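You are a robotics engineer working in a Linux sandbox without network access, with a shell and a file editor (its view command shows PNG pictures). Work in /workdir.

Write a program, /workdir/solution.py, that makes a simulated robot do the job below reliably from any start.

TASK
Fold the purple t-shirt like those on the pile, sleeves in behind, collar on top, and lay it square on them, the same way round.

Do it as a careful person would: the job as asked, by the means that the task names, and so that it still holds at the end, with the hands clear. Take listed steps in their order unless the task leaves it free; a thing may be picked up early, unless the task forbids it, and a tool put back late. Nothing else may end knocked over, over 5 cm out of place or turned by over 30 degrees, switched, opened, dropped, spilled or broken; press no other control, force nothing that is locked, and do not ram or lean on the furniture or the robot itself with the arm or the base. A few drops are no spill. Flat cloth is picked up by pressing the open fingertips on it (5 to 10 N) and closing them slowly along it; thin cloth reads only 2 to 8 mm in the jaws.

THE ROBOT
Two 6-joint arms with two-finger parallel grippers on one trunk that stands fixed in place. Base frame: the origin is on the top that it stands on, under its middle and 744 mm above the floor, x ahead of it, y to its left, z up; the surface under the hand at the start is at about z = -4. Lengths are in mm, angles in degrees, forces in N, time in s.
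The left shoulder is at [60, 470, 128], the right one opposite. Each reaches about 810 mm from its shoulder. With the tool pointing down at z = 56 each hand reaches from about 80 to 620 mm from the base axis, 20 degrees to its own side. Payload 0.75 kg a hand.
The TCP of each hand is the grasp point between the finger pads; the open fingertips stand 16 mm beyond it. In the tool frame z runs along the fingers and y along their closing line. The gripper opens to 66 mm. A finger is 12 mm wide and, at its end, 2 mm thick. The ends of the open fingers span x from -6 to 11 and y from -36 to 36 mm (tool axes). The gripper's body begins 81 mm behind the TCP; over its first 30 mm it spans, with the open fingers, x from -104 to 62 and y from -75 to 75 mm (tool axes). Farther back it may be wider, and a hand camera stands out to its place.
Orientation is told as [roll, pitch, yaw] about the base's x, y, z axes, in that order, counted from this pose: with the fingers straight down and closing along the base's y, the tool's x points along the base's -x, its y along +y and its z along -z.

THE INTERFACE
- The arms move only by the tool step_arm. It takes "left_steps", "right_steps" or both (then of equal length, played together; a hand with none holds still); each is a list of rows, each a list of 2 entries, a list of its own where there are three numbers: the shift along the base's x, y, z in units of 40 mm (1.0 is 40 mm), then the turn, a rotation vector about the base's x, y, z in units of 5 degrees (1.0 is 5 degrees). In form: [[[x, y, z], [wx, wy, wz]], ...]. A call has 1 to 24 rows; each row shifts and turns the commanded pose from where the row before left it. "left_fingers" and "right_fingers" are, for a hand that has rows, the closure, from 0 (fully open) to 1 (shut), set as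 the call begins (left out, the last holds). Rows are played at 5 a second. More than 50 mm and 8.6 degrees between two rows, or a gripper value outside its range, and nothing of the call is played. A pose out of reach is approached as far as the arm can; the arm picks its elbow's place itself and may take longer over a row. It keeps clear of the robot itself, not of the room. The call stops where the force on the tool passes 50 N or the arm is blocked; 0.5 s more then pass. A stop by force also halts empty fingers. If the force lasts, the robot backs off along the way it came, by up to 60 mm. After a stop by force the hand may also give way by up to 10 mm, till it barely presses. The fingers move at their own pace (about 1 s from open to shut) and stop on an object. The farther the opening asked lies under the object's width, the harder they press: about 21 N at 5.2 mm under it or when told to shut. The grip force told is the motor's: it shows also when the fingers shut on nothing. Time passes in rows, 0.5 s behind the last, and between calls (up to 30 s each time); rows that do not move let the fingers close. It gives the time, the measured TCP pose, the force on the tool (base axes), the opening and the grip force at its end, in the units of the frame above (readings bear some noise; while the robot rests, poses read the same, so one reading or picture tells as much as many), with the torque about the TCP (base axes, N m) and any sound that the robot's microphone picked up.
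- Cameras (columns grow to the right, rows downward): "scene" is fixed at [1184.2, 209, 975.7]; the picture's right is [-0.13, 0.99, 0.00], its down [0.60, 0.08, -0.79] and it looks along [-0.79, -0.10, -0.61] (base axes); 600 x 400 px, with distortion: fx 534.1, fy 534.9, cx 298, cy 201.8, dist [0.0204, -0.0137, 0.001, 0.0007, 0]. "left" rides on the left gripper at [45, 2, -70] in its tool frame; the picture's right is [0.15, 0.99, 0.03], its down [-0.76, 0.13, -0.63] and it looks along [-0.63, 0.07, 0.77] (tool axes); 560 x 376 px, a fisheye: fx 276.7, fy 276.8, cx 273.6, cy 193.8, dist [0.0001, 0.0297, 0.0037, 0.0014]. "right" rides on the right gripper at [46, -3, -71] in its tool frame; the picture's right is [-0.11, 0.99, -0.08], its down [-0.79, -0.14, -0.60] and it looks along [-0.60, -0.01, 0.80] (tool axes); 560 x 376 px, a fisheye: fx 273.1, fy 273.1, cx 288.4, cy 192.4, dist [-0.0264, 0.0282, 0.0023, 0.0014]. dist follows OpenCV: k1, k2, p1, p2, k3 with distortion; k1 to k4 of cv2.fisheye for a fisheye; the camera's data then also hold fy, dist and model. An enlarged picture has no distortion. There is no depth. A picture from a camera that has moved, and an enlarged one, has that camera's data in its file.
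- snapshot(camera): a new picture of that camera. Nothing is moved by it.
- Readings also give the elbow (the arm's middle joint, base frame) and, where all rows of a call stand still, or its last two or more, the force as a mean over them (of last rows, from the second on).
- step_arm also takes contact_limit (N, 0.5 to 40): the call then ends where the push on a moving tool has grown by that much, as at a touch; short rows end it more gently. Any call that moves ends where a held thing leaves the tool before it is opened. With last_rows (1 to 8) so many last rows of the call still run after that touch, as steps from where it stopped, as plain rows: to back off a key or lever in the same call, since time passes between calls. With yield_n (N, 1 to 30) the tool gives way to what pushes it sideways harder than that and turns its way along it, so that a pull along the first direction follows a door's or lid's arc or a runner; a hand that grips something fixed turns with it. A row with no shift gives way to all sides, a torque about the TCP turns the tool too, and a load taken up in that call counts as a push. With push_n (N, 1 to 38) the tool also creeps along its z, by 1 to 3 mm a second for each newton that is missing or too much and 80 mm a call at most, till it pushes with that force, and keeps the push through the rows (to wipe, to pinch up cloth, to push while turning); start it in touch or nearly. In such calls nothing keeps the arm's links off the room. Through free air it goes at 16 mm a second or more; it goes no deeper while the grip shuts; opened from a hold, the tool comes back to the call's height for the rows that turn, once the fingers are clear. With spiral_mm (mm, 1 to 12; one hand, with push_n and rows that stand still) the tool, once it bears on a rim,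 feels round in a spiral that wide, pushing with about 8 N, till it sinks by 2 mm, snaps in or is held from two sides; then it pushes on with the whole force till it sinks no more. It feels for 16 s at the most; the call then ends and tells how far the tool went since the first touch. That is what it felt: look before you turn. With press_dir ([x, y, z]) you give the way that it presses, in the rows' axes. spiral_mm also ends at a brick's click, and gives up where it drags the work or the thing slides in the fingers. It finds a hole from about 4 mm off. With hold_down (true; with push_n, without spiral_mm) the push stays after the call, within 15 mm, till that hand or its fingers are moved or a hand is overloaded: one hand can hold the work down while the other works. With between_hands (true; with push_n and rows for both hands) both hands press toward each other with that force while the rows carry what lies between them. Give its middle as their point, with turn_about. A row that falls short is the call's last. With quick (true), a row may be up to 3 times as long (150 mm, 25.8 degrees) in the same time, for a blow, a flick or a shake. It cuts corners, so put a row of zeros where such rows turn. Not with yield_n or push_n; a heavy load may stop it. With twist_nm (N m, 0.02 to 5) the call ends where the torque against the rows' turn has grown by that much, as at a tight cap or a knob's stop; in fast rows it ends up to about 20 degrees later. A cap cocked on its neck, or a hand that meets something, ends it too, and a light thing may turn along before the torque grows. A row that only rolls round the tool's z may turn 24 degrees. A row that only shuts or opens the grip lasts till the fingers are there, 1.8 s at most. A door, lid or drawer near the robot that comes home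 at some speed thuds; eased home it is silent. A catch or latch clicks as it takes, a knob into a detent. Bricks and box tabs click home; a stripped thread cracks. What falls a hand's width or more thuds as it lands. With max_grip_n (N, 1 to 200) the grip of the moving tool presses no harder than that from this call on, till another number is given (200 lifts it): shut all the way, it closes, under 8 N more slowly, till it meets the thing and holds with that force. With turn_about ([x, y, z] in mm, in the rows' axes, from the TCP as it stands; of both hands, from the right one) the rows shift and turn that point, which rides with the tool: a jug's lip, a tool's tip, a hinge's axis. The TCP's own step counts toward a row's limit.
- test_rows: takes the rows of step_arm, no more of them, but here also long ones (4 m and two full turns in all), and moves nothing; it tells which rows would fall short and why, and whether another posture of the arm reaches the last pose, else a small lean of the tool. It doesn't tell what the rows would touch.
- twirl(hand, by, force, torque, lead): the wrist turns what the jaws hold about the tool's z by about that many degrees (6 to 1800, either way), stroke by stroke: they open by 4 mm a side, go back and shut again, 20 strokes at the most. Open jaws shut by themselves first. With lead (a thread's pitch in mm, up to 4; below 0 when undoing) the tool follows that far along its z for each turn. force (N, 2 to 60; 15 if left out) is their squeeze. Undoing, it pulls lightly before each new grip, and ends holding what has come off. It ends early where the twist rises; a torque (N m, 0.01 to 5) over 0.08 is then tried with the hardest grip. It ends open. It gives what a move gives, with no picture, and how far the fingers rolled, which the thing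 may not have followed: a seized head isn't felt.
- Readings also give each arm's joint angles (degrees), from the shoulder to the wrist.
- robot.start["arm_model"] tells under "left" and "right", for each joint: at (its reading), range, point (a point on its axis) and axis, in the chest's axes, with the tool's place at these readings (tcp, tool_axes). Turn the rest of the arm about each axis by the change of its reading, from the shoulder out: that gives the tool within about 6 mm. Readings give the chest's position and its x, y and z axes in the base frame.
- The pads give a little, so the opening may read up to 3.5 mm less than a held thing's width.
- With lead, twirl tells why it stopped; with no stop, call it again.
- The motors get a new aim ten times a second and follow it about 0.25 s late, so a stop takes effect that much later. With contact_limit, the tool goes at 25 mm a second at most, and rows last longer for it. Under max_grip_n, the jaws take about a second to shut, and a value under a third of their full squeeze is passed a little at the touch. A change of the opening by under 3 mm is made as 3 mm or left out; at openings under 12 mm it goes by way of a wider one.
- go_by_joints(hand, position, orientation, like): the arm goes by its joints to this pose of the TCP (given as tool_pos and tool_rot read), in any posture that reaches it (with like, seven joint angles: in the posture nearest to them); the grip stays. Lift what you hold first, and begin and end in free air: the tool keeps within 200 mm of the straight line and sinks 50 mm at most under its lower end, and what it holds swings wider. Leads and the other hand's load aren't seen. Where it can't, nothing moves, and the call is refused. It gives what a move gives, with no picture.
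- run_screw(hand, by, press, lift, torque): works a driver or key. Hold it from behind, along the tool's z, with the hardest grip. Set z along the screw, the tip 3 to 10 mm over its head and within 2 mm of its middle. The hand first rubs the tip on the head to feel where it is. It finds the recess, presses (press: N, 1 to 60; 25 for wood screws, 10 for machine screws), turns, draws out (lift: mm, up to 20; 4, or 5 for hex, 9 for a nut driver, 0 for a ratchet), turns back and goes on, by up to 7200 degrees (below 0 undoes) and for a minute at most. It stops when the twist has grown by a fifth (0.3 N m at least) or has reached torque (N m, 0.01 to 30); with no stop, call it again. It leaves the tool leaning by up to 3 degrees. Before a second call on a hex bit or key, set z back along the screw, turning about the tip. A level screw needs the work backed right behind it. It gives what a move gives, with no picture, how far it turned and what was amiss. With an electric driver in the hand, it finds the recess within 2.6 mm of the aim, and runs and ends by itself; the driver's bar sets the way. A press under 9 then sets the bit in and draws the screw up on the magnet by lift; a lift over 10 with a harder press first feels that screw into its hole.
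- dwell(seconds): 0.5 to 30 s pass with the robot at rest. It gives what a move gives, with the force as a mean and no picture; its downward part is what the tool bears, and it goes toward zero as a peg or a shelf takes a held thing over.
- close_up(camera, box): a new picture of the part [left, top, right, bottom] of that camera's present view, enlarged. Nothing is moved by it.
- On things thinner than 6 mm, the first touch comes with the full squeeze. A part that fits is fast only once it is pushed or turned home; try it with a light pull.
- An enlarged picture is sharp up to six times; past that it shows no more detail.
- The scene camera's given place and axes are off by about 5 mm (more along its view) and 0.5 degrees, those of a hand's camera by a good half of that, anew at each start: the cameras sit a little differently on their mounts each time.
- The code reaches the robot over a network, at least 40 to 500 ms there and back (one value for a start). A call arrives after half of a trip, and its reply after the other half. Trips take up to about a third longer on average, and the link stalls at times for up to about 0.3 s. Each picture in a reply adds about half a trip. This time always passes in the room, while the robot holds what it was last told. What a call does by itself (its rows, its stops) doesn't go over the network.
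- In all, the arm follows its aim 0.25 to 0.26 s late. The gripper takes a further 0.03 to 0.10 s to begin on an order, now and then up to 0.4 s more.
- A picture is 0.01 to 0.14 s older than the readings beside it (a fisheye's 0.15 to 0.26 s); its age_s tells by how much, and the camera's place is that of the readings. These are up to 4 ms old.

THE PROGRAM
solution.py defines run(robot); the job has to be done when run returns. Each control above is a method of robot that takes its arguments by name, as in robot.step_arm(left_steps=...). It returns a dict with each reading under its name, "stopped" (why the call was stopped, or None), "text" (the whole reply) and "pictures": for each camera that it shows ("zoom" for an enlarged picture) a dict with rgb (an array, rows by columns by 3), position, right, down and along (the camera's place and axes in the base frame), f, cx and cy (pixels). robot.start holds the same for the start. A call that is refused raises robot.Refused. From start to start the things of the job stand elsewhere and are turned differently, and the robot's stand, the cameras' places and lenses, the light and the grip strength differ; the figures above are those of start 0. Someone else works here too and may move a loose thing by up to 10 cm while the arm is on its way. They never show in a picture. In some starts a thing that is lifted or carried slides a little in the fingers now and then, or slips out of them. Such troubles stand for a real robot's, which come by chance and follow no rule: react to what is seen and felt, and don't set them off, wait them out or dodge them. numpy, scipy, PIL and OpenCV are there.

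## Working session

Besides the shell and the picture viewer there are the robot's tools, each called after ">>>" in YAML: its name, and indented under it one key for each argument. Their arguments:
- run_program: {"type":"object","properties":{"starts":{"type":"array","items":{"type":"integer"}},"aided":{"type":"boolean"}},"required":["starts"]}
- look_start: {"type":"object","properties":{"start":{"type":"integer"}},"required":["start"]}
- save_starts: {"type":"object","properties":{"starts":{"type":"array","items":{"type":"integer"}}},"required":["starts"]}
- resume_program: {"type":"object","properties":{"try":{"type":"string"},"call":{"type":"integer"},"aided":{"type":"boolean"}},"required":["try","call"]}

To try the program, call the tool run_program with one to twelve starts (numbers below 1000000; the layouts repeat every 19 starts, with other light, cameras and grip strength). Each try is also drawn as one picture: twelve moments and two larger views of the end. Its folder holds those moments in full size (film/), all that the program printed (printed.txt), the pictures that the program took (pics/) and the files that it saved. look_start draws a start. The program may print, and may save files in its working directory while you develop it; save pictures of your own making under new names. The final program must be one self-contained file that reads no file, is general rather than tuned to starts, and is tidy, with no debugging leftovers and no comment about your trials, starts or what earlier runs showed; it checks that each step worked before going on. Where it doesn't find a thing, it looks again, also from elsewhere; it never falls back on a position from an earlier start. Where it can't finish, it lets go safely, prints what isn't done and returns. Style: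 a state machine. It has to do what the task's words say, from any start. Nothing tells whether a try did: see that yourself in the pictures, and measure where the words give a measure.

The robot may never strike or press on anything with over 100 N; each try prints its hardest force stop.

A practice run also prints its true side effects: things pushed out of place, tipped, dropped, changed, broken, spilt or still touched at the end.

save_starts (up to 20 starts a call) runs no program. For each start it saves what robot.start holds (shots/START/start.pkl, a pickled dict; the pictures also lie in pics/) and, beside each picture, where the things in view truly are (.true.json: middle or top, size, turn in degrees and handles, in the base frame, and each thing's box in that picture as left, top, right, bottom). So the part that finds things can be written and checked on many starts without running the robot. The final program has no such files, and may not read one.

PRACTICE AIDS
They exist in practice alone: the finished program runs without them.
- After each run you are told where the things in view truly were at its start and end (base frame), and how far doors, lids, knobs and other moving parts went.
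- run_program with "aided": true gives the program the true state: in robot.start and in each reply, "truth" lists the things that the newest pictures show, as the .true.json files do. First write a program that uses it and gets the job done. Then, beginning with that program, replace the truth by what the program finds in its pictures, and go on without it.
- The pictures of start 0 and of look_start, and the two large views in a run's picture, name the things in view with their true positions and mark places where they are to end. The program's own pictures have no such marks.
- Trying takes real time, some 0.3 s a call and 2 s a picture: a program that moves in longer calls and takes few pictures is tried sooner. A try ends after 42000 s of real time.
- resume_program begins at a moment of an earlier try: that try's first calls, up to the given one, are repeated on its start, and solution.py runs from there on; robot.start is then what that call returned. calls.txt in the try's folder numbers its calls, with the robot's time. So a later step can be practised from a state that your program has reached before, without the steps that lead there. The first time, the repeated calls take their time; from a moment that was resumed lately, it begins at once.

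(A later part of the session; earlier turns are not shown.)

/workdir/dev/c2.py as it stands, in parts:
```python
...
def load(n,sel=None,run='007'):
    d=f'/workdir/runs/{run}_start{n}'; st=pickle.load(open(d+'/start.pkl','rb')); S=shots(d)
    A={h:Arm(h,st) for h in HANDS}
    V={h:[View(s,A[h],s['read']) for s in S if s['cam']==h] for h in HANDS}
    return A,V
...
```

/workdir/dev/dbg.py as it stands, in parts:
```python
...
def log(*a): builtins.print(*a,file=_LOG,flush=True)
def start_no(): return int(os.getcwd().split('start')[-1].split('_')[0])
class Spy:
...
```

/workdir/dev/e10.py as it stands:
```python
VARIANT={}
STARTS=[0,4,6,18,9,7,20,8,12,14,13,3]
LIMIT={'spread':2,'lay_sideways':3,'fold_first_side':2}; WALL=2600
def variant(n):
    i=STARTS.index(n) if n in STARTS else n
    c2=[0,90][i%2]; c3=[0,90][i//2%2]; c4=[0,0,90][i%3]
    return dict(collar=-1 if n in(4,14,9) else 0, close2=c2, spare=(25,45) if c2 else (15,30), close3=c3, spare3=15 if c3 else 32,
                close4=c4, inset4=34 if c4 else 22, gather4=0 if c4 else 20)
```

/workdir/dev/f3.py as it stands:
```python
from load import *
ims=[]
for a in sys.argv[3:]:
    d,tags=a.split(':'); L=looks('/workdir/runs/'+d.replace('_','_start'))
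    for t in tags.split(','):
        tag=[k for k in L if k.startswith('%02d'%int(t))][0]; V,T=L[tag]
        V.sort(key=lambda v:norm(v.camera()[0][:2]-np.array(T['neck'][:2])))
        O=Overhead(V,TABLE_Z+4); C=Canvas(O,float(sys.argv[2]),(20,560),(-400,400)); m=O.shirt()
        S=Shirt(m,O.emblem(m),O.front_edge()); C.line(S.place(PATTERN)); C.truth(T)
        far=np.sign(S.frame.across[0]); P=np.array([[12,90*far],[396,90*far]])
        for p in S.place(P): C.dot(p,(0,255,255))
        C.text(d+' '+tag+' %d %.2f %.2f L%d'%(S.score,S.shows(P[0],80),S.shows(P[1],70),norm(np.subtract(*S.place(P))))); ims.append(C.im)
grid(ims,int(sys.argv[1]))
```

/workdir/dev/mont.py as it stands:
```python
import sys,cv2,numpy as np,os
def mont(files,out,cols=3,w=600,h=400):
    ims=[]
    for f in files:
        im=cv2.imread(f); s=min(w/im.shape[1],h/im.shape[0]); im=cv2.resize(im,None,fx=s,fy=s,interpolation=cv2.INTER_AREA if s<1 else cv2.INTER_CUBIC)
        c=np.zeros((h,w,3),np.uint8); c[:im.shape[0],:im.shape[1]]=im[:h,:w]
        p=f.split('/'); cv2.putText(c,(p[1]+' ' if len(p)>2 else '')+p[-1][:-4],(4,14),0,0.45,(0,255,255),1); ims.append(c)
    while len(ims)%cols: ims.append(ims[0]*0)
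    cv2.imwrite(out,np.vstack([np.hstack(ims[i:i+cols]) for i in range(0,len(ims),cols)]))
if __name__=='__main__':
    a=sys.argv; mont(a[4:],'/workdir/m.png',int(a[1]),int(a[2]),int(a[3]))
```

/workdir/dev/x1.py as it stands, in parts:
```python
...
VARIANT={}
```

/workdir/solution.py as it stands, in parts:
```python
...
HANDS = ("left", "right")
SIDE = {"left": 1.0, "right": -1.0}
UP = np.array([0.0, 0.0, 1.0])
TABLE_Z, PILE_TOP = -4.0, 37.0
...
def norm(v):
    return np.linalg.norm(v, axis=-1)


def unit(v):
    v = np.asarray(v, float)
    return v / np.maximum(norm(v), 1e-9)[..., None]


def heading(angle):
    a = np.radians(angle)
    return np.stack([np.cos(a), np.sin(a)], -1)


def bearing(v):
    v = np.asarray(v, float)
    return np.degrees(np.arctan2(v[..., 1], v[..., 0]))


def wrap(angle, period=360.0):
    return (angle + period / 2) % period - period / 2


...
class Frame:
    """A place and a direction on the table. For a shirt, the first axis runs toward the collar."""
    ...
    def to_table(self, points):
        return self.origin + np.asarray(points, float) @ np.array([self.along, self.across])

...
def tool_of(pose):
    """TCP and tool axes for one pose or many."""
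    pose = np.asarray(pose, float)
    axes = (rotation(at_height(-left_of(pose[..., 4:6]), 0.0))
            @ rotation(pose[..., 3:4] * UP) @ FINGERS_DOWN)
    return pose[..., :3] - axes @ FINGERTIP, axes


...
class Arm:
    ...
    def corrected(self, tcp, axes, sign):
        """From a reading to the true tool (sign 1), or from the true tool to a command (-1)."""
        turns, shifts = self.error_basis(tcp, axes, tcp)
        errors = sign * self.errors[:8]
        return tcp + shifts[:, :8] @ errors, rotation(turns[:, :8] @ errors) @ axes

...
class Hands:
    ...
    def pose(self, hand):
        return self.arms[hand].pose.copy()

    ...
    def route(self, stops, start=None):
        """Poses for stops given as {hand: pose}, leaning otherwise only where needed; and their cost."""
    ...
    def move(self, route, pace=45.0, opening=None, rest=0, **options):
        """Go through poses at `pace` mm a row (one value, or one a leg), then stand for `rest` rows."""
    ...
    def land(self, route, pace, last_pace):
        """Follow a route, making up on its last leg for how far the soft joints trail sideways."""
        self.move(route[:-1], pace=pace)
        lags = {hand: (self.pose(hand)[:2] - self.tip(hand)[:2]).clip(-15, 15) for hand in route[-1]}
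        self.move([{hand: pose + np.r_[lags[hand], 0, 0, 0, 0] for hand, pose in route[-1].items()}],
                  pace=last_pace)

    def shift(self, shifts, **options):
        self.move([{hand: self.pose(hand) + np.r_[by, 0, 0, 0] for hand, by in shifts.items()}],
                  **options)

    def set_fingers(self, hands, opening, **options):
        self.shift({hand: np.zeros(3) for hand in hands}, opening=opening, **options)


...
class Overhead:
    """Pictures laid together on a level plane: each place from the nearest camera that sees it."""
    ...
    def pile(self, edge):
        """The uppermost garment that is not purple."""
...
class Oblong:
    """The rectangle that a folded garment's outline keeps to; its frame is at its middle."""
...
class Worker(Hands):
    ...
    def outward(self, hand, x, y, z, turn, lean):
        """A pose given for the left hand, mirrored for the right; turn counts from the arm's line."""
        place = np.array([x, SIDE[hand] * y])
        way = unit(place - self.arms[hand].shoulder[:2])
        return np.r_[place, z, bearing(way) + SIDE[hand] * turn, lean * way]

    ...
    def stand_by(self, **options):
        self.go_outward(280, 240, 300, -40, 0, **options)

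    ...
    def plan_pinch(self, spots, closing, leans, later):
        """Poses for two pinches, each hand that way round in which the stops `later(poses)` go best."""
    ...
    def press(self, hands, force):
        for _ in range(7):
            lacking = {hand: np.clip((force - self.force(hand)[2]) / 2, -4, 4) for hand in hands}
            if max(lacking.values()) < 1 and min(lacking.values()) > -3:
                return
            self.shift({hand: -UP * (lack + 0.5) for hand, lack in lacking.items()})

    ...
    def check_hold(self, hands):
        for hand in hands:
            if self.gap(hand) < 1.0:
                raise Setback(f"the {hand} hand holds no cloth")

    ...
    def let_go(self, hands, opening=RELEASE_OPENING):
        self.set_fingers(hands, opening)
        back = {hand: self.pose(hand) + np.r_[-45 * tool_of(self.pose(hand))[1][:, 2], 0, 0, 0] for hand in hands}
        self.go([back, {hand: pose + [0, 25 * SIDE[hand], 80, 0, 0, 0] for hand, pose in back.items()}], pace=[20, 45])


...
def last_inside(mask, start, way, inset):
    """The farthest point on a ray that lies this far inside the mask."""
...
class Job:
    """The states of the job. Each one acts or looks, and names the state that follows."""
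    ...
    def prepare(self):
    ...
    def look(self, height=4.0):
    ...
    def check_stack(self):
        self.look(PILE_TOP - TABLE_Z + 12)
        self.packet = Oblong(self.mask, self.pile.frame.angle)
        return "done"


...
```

View /workdir/m.png

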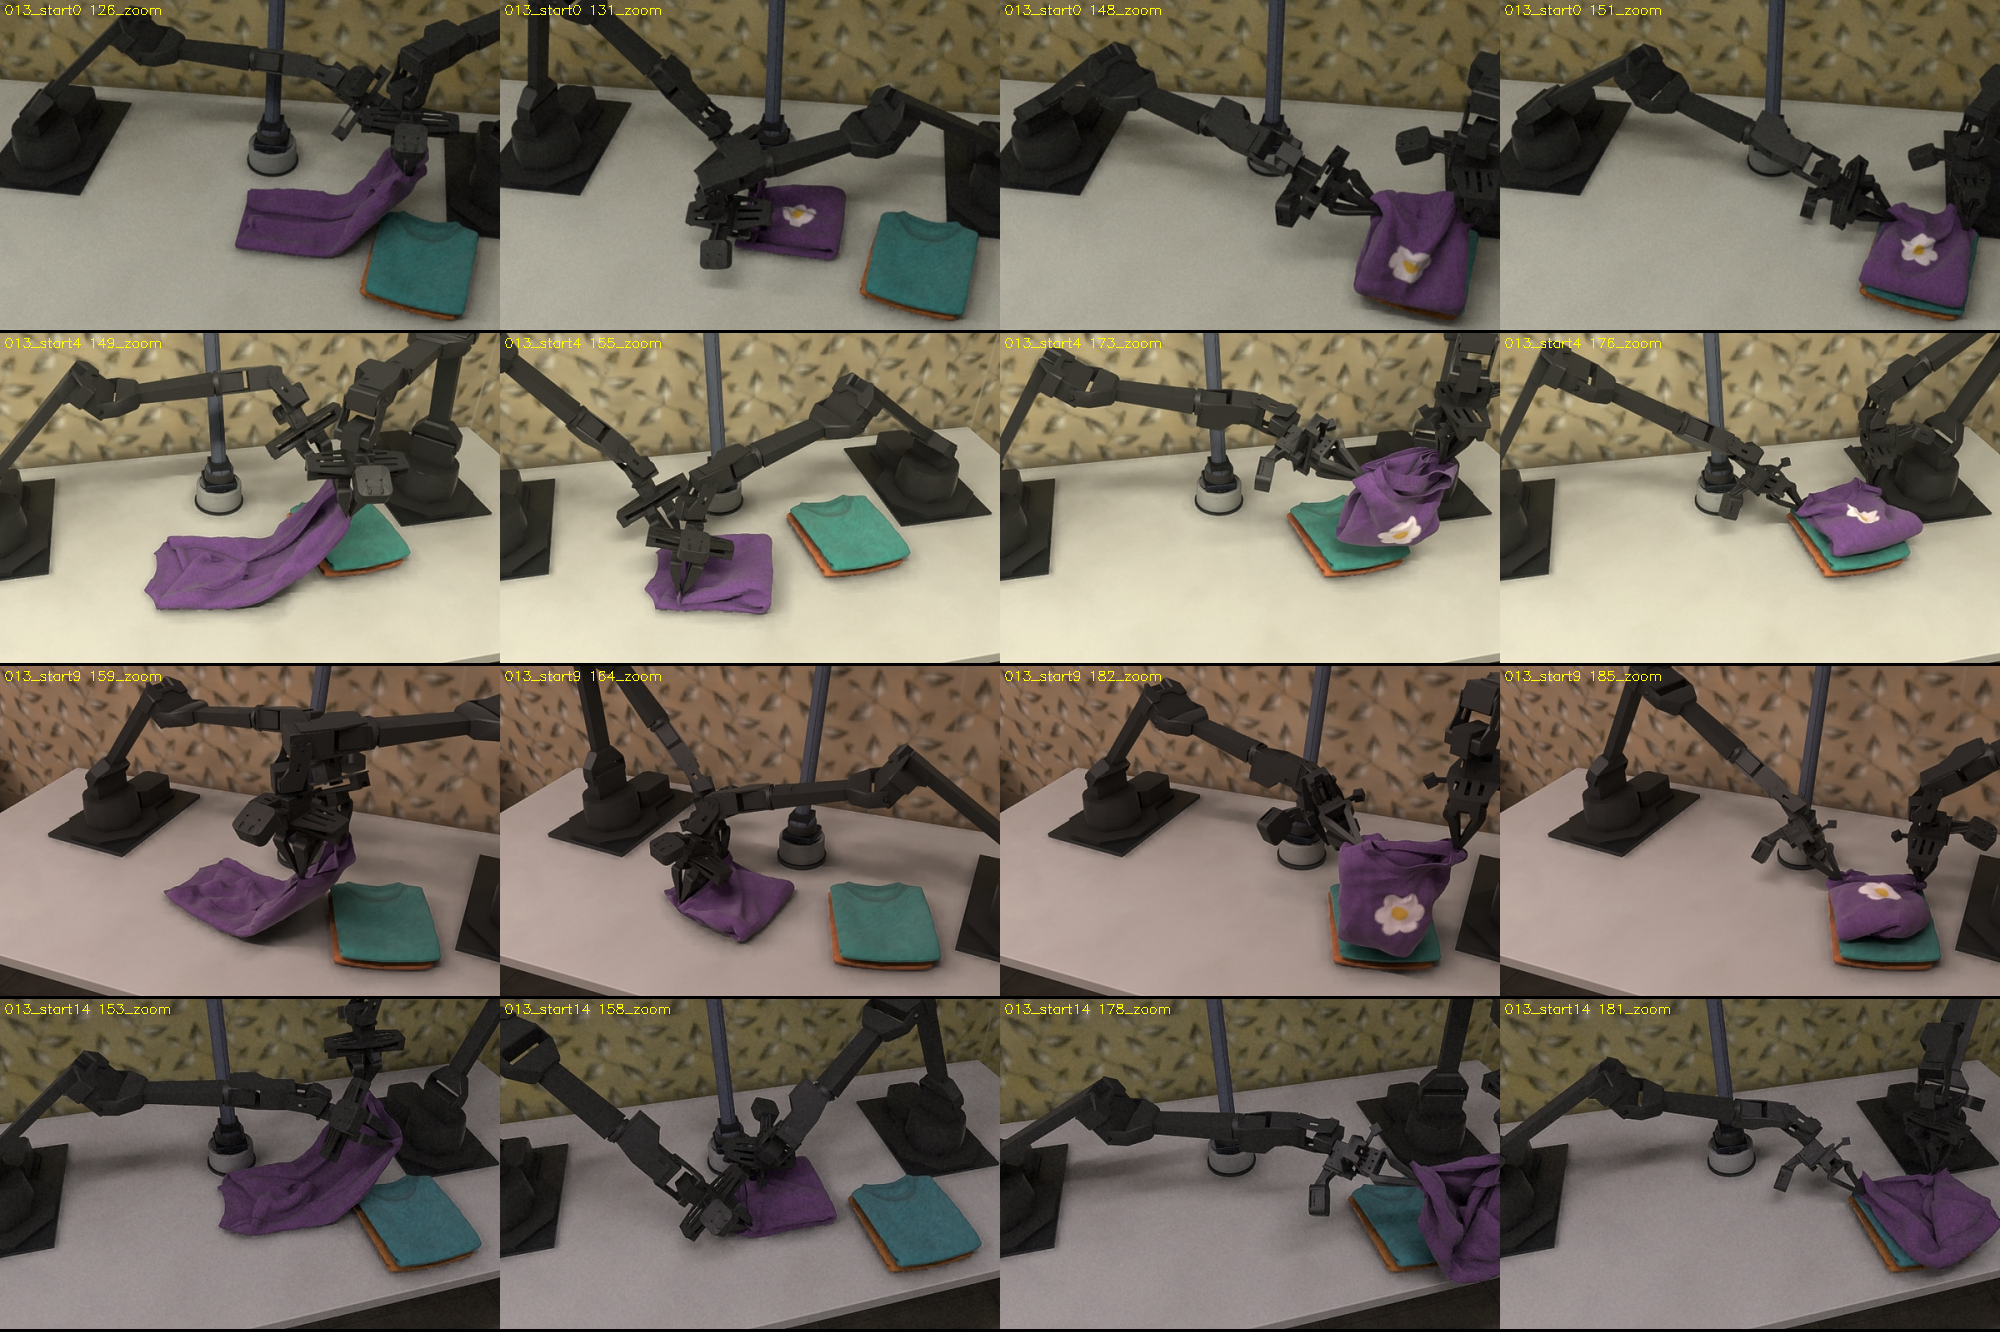

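```bash
cd /workdir; tail -32 runs/013_start13/calls.txt | cut -c1-150; sed -n '/STATE check_packet/,/STATE stack/p' runs/013_start13/log.txt | cut -c1-200; for s in 0 3 4 13 14; do echo $s $(grep -A1 -E "STATE check_(strip|packet|first)" runs/013_start$s/log.txt | grep -o "^#[0-9]*"); done
```

```text
113 180.2 s step_arm
114 180.3 s close_up
115 180.4 s snapshot
116 180.6 s snapshot
117 184.2 s step_arm
118 186.0 s step_arm
119 186.1 s close_up
120 187.3 s step_arm
121 189.1 s step_arm
122 190.6 s step_arm
123 192.8 s step_arm
124 192.9 s snapshot
125 193.1 s snapshot
126 198.0 s step_arm
127 200.1 s step_arm
128 201.1 s step_arm
129 202.5 s step_arm
130 203.3 s step_arm
131 204.2 s step_arm
132 207.6 s step_arm
133 213.0 s step_arm
134 214.4 s step_arm
135 214.5 s close_up
136 218.5 s step_arm
137 219.8 s step_arm
138 219.9 s close_up
139 221.2 s step_arm
140 222.9 s step_arm
141 226.1 s step_arm
142 228.5 s step_arm
143 228.6 s snapshot
144 228.8 s snapshot
STATE check_packet
#122 _m<go_outward<survey<survey w1369 t190.6 L [280, 240, 315] F[3.1, -4.2, 3.1] g29.6/0 R [276, -240, 320] F[-3.4, -3.8, -4.8] g30.4/0 
#123 _m<go_outward<survey<survey w1370 t192.8 L [208, 171, 508] F[0.0, -0.2, -2.8] g65.6/0 R [207, -167, 513] F[1.6, 0.1, -3.0] g66.0/0 
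   __init__ (array([211.2, 176.4]), array([213.2, 254.9]), 179, 'beyond 9')
   __init__ (array([222.6, 177.8]), array([194.7, -18.9]), -85, 'beyond 6')
LOOK halve 38328.0 {'own_corners': [[237.0, -71.0, 6.0], [166.0, -64.0, 6.0], [237.0, -43.0, 21.0], [226.0, -1.0, 8.0]], 'neck': [212.0, -133.0, 2.0], 'top_z': 39.0, 'lies_open': 0.27}
STATE stack
0 #76 #91 #110
3 #75 #91 #110
4 #98 #114 #133
13 #86 #102 #122
14 #99 #114 #134
```

```bash
cd /workdir; cat > dev/r0.py <<'E'
EDGE={2:410,8:385,12:380,14:415,17:430,1:640,5:640,6:520,7:640}
def run_no(): return int(os.getcwd().split('/')[-1].split('_')[0])
def zoom(R,st,centre,half=230):
    p=st['pictures']['scene']; d=np.array(centre,float)-p['position']; z=d@p['along']
    u,v=p['cx']+p['f']*(d@p['right'])/z,p['cy']+p['f']*(d@p['down'])/z; w=p['f']*half/z; h=w*2/3
    u=np.clip(u,w,600-w); v=np.clip(v,h,400-h); R.close_up(camera='scene',box=[int(u-w),int(v-h),int(u+w),int(v+h)])
def run(robot):
    n=start_no(); d='/workdir/runs/%s_start%d/'%(BASE,n); st=pickle.load(open(d+'start.pkl','rb')); E=pickle.load(open(d+'errors.pkl','rb'))
    pickle.dump(st,open('start.pkl','wb')); pickle.dump(E,open('errors.pkl','wb'))
    R=Spy(robot); R.start=st; J=Job(R); H=J.hands; H.reading=robot.start
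    for h in HANDS:
        a=H.arms[h]; a.errors=E[h]; a.pose=H.outward(h,215,165,505,-160,53); a.commanded=a.corrected(*tool_of(a.pose),-1.0)
    J.tag='start'; sv=H.survey
    def survey(*a,**k):
        R.k+=1; R.tag='%02d%s'%(R.k,J.tag); v=sv(*a,**k); R.tag=''; return v
    H.survey=survey
    J.peek=lambda c=None,half=230: zoom(R,st,(H.pose('left')[:3]+H.pose('right')[:3])/2-[0,0,20] if c is None else c,half)
    H.calibrate=lambda:[]; Overhead.front_edge=lambda s:Frame([EDGE.get(n%19,480),0],0)
    J.prepare(); VARIANT.update(variant(n))
    try: experiment(J,H,R,run_no())
    except Setback as e: log('SETBACK',e); J.peek()
E
cat > dev/r1.py <<'E'
BASE='013'
def side_pinch(H,poses,creep,opening=34,force=9):
    at=lambda rise,apart=0:{h:p+np.r_[0,SIDE[h]*apart,rise,0,0,0] for h,p in poses.items()}
    H.stand_by(opening=opening); H.move(H.route([at(110),at(140,35),at(190,70)],poses)[0][::-1],pace=80)
    H.land([at(40),at(0)],45,10); H.press(poses,force)
    way=unit(poses['left'][:2]-poses['right'][:2])
    H.shift({h:np.r_[-SIDE[h]*creep*way,0] for h in HANDS},pace=creep/6+.01,opening=0.0,max_grip_n=17,rest=4)
    if min(H.reading[h+'_grasp_force'] for h in HANDS)<10: H.set_fingers(HANDS,0.0,max_grip_n=14)
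    H.check_hold(HANDS)
def experiment(J,H,R,no):
    J.look(14); P=J.packet=Oblong(J.mask,-90); F=P.frame; pile=J.pile.frame
    spots=dict(zip(HANDS[::-1],[last_inside(J.mask,F.to_table([5,0]),w*F.across,12) for w in(1,-1)]))
    turn=wrap(pile.angle-F.angle); mid=(spots['left']+spots['right'])/2; first=bearing(spots['left']-spots['right'])
    width=norm(spots['left']-spots['right'])-30
    def stop(poses,c,z,part,w=width): return {h:np.r_[c+SIDE[h]*heading(first+part*turn)*w/2,z,p[3]+part*turn,0,0] for h,p in poses.items()}
    def later(poses): return [stop(poses,mid+a*(pile.origin-mid),z,b) for a,z,b in((0,140,0),(.25,150,.25),(.5,150,.5),(.75,150,.75),(1,150,1),(1,90,1),(1,PILE_TOP+8,1))]
    _,poses=H.plan_pinch(spots,F.angle+90,dict.fromkeys(HANDS,np.zeros(2)),later)
    side_pinch(H,poses,15); J.peek()
    for z in (40,50,50):
        H.shift({h:UP*z for h in HANDS},pace=20); J.peek()
    r=H.route(later(poses))[0]; H.move(r[:5],pace=25); J.peek(); H.land(r[5:],15,10); J.peek(); H.let_go(HANDS)
    J.tag='stack'; J.check_stack(); J.peek(np.r_[pile.origin,50])
E
cat src/*.py dev/dbg.py dev/x1.py dev/e10.py dev/r0.py dev/r1.py > solution.py
```

```text
(no output)
```

>>> resume_program:
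  try: "013_start13"
  call: 123
  aided: true

```text
start 13: the program ran to its end; ended at 230 s after 30 calls; force stops 0; side effects: none; picture: runs/014_start13/film.png
truly, at the start (base frame, mm): purple t-shirt middle [260.0, -225.0, 25.0], its own corners (two of the hem, then the upper outer ends) [[242.0, -225.0, 1.0], [292.0, -268.0, 1.0], [325.0, -295.0, 5.0], [174.0, -177.0, 1.0]], the middle of its top edge [299.0, -334.0, 1.0], 24% lying open; folded t-shirt middle [210.0, 253.0, 31.0], turned 87.0 degrees; folded t-shirt middle [200.0, 255.0, 10.0], turned 84.0 degrees
truly, at the end (base frame, mm): purple t-shirt middle [221.0, 257.0, 60.0], its own corners (two of the hem, then the upper outer ends) [[167.0, 214.0, 54.0], [169.0, 297.0, 53.0], [177.0, 226.0, 74.0], [222.0, 229.0, 68.0]], the middle of its top edge [158.0, 265.0, 43.0], 21% lying open
```

```bash
cd /workdir; python dev/mont.py 4 500 333 runs/014_start13/pics/*zoom.png; cut -c1-200 runs/014_start13/log.txt | tail -28
```

```text
#1 _m<go_outward<survey<survey w1 t193.8 L [208, 171, 508] F[1.2, -0.3, -3.5] g65.6/0 R [207, -167, 513] F[0.6, 0.2, -3.4] g66.0/0 
   __init__ (array([211.9, 176. ]), array([212.8, 256.1]), 178, 'beyond 8')
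   __init__ (array([211.9, 176. ]), array([212.8, 256.1]), -2, 'beyond 8')
#4 _m<go_outward<survey<survey w3 t195.4 L [208, 171, 508] F[0.2, -0.1, -3.1] g65.6/0 R [207, -167, 513] F[0.5, -0.4, -2.9] g66.0/0 
   __init__ (array([211.9, 175.8]), array([212.8, 256. ]), 178, 'beyond 8')
   __init__ (array([223.4, 177.1]), array([194.3, -18.3]), -85, 'beyond 6')
#7 _m<go_outward<stand_by<side_pinch w8 t199.8 L [276, 234, 325] F[1.1, 0.1, 1.8] g34.4/0 R [279, -230, 324] F[0.3, 0.8, 0.4] g32.8/0 
#8 _m<side_pinch<experiment w9 t202.1 L [113, -33, 125] F[-0.3, 9.5, -2.6] g34.4/0 R [271, -7, 125] F[-4.0, -9.1, -1.5] g32.8/0 
#9 _m<land<_l<side_pinch w10 t203.1 L [116, -37, 61] F[0.6, -2.6, 1.9] g34.4/0 R [272, -4, 62] F[1.1, 2.5, 2.8] g32.8/0 
#10 _m<land<_l<side_pinch w19 t204.7 L [117, -40, 23] F[-0.6, -1.5, 7.3] g34.4/0 R [273, -2, 25] F[-0.5, -2.5, 8.6] g33.2/1 
   landed {'left': (array([119.1, -30.3,  -4. , -84.7,  -1.5,  15.9]), array([ 0.1, -0.8,  7.5])), 'right': (array([274.4, -16. ,  -4. ,  85.3,  -0.3,  -4. ]), array([ 0.1, -0.1,  5. ]))}
   TROUBLE [16] {'left': array([134.8, -30.6,  -4. , -84.7,  -1.5,  15.9]), 'right': array([259.8, -15.6,  -4. ,  85.3,  -0.3,  -4. ])}
#11 _m<side_pinch<experiment w60 t208.1 L [128, -39, 22] F[-2.8, 7.3, 7.8] g4.4/16 R [264, -2, 23] F[4.7, 6.7, 12.8] g4.8/17 
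   TROUBLE [16] {'left': array([134.8, -30.6,  36. , -84.7,  -1.5,  15.9]), 'right': array([259.8, -15.6,  36. ,  85.3,  -0.3,  -4. ])}
#13 _m<experiment w75 t209.3 L [130, -34, 39] F[-0.9, 5.4, -2.6] g4.0/17 R [256, -9, 33] F[0.3, -0.5, -4.3] g4.4/16 
   TROUBLE [23] {'left': array([134.8, -30.6,  86. , -84.7,  -1.5,  15.9]), 'right': array([259.8, -15.6,  86. ,  85.3,  -0.3,  -4. ])}
#15 _m<experiment w90 t210.7 L [130, -36, 89] F[-0.5, 4.5, -3.2] g4.0/16 R [257, -7, 82] F[-0.1, -0.4, -3.7] g4.4/16 
   TROUBLE [51] {'left': array([134.8, -30.6, 136. , -84.7,  -1.5,  15.9]), 'right': array([259.8, -15.6, 136. ,  85.3,  -0.3,  -4. ])}
#17 _m<experiment w103 t212.1 L [131, -37, 154] F[-0.6, 6.0, -1.4] g4.0/16 R [256, -5, 132] F[-0.7, -0.1, -3.6] g4.4/17 
#19 _m<experiment w169 t218.1 L [210, 314, 168] F[3.9, -3.2, 0.9] g4.0/16 R [211, 188, 154] F[2.9, 11.0, 1.7] g4.4/16 
#21 _m<land<_l<experiment w189 t219.6 L [209, 317, 115] F[0.8, 0.3, 1.6] g4.0/16 R [207, 188, 113] F[-3.5, -12.3, -1.3] g4.4/16 
#22 _m<land<_l<experiment w210 t221.2 L [212, 315, 71] F[-0.4, 0.0, 7.5] g4.0/16 R [208, 195, 77] F[0.1, 1.8, 3.9] g4.4/16 
   landed {'left': (array([ 214.5,  318.9,   45. , -181.6,    0. ,    0. ]), array([ 1.2, -1.2,  8.6])), 'right': (array([211. , 193. ,  45. , -11.6,   5.6,  31.5]), array([0.5, 2.5, 1.9]))}
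#24 _m<set_fingers<let_go w240 t223.5 L [212, 315, 71] F[-0.4, 1.6, 1.0] g30.0/0 R [209, 194, 74] F[0.9, 3.2, 4.4] g30.0/0 
#25 _m<let_go<experiment w255 t225.1 L [210, 342, 183] F[0.6, -1.4, -3.0] g30.0/0 R [201, 145, 156] F[-0.4, -1.1, -3.0] g30.4/0 
#26 _m<go_outward<survey<survey w256 t227.3 L [275, 248, 318] F[-3.6, 3.3, -4.6] g30.0/0 R [281, -234, 310] F[0.1, 1.5, -2.5] g30.4/0 
#27 _m<go_outward<survey<survey w257 t229.6 L [206, 170, 508] F[1.2, 0.6, -3.4] g66.0/0 R [208, -167, 512] F[0.8, 0.1, -2.3] g66.0/0 
   __init__ (array([175.2, 188.9]), array([211.9, 266.1]), -175, 'beyond 16')
```

View /workdir/m.png

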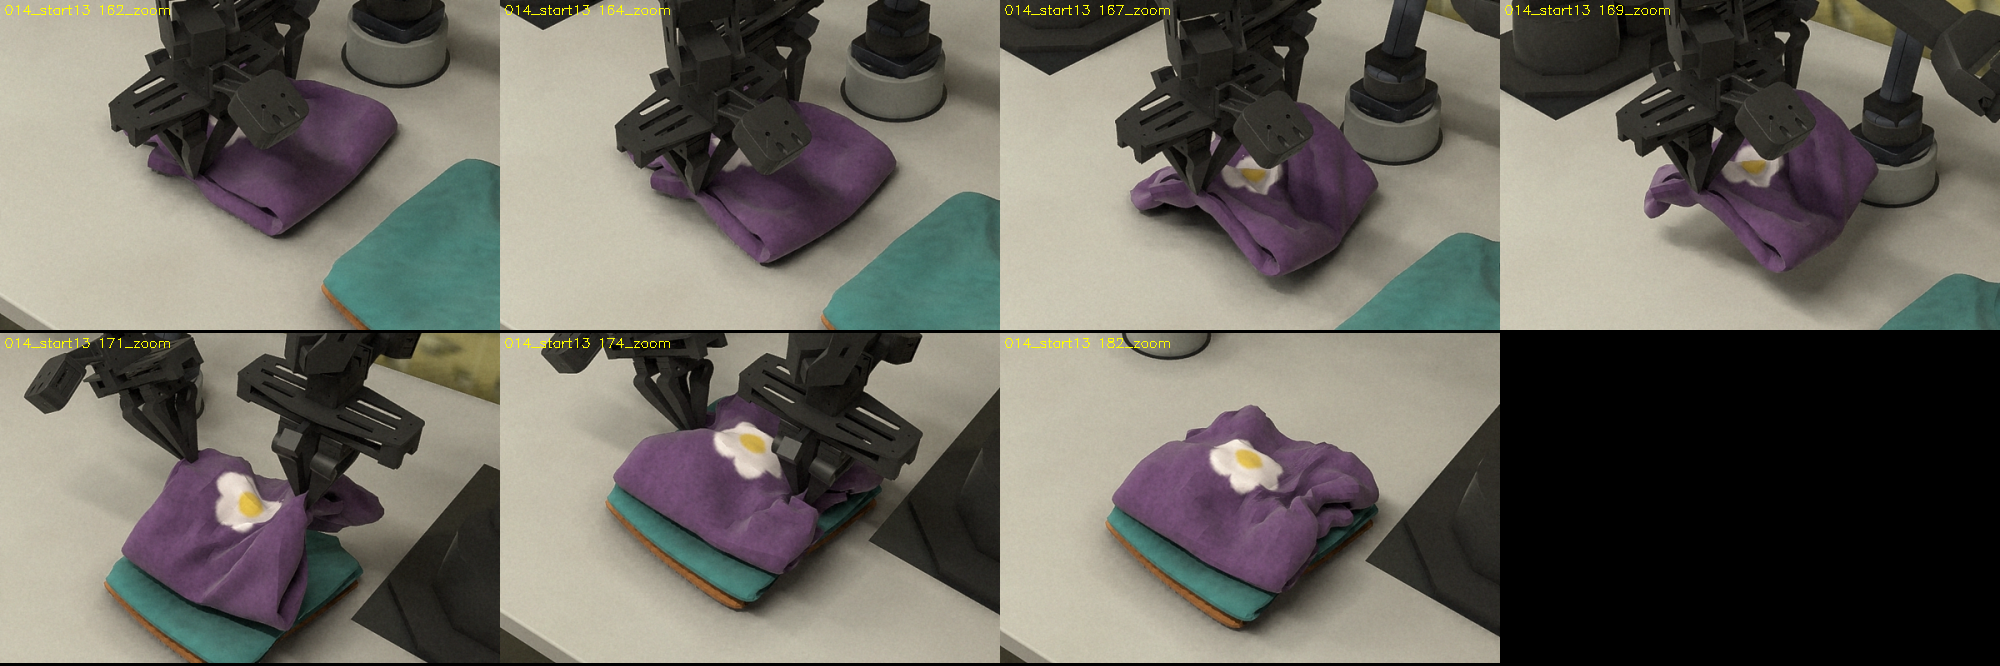

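```bash
cd /workdir; F=""; for s in 6 7 20 12 18 3 13; do F="$F $(ls runs/013_start$s/pics/*zoom.png | tail -4 | head -1)"; done; F="$F $(ls runs/013_start13/pics/*_left.png | tail -3 | head -1)"; python dev/mont.py 4 450 300 $F; cp m.png m1.png; grep -E "__init__ \([0-9]" runs/013_start*/log.txt | sed 's/runs.013_start//; s/.log.txt: *__init__//; s/\.[0-9]*)/)/' | tr '\n' ' '; cd dev; python f3.py 4 0.6 013_8:3,4,5,6 013_6:3,4,5,6; cat ../start0/pics/000_scene.json
```

```text
0 (1046, -150) 0 (1186, 90) 0 (1445, 90) 12 (836, -165) 12 (1154, 90) 12 (1451, 80) 13 (1120, -150) 13 (1184, 90) 13 (1456, 90) 14 (884, -150) 14 (1243, -90) 14 (1295, -90) 14 (1444, -90) 18 (911, -165) 18 (1258, 75) 18 (1337, 70) 20 (688, 165) 20 (756, 120) 20 (798, 90) 20 (1027, 105) 20 (1337, 90) 3 (844, -165) 3 (1211, 75) 3 (1423, 70) 4 (920, -150) 4 (1291, -90) 4 (1295, -90) 4 (1447, -100) 6 (1184, 165) 6 (1128, 90) 6 (1102, 90) 6 (1075, 90) 6 (1243, 90) 7 (997, 150) 7 (1233, 90) 7 (1304, 90) 8 (763, -165) 8 (953, 90) 8 (876, 90) 8 (979, 90) 9 (886, -165) 9 (1364, -105) 9 (1263, -105) 9 (1428, -100) {"position": [1184.2, 209.0, 975.7], "right": [-0.1286, 0.9917, 0.0], "down": [0.6018, 0.078, -0.7948], "along": [-0.7882, -0.1022, -0.6068], "f": 534.1, "cx": 298.0, "cy": 201.8, "fy": 534.9, "dist": [0.0204, -0.0137, 0.001, 0.0007, 0], "model": "radial", "age_s": 0.109}
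```

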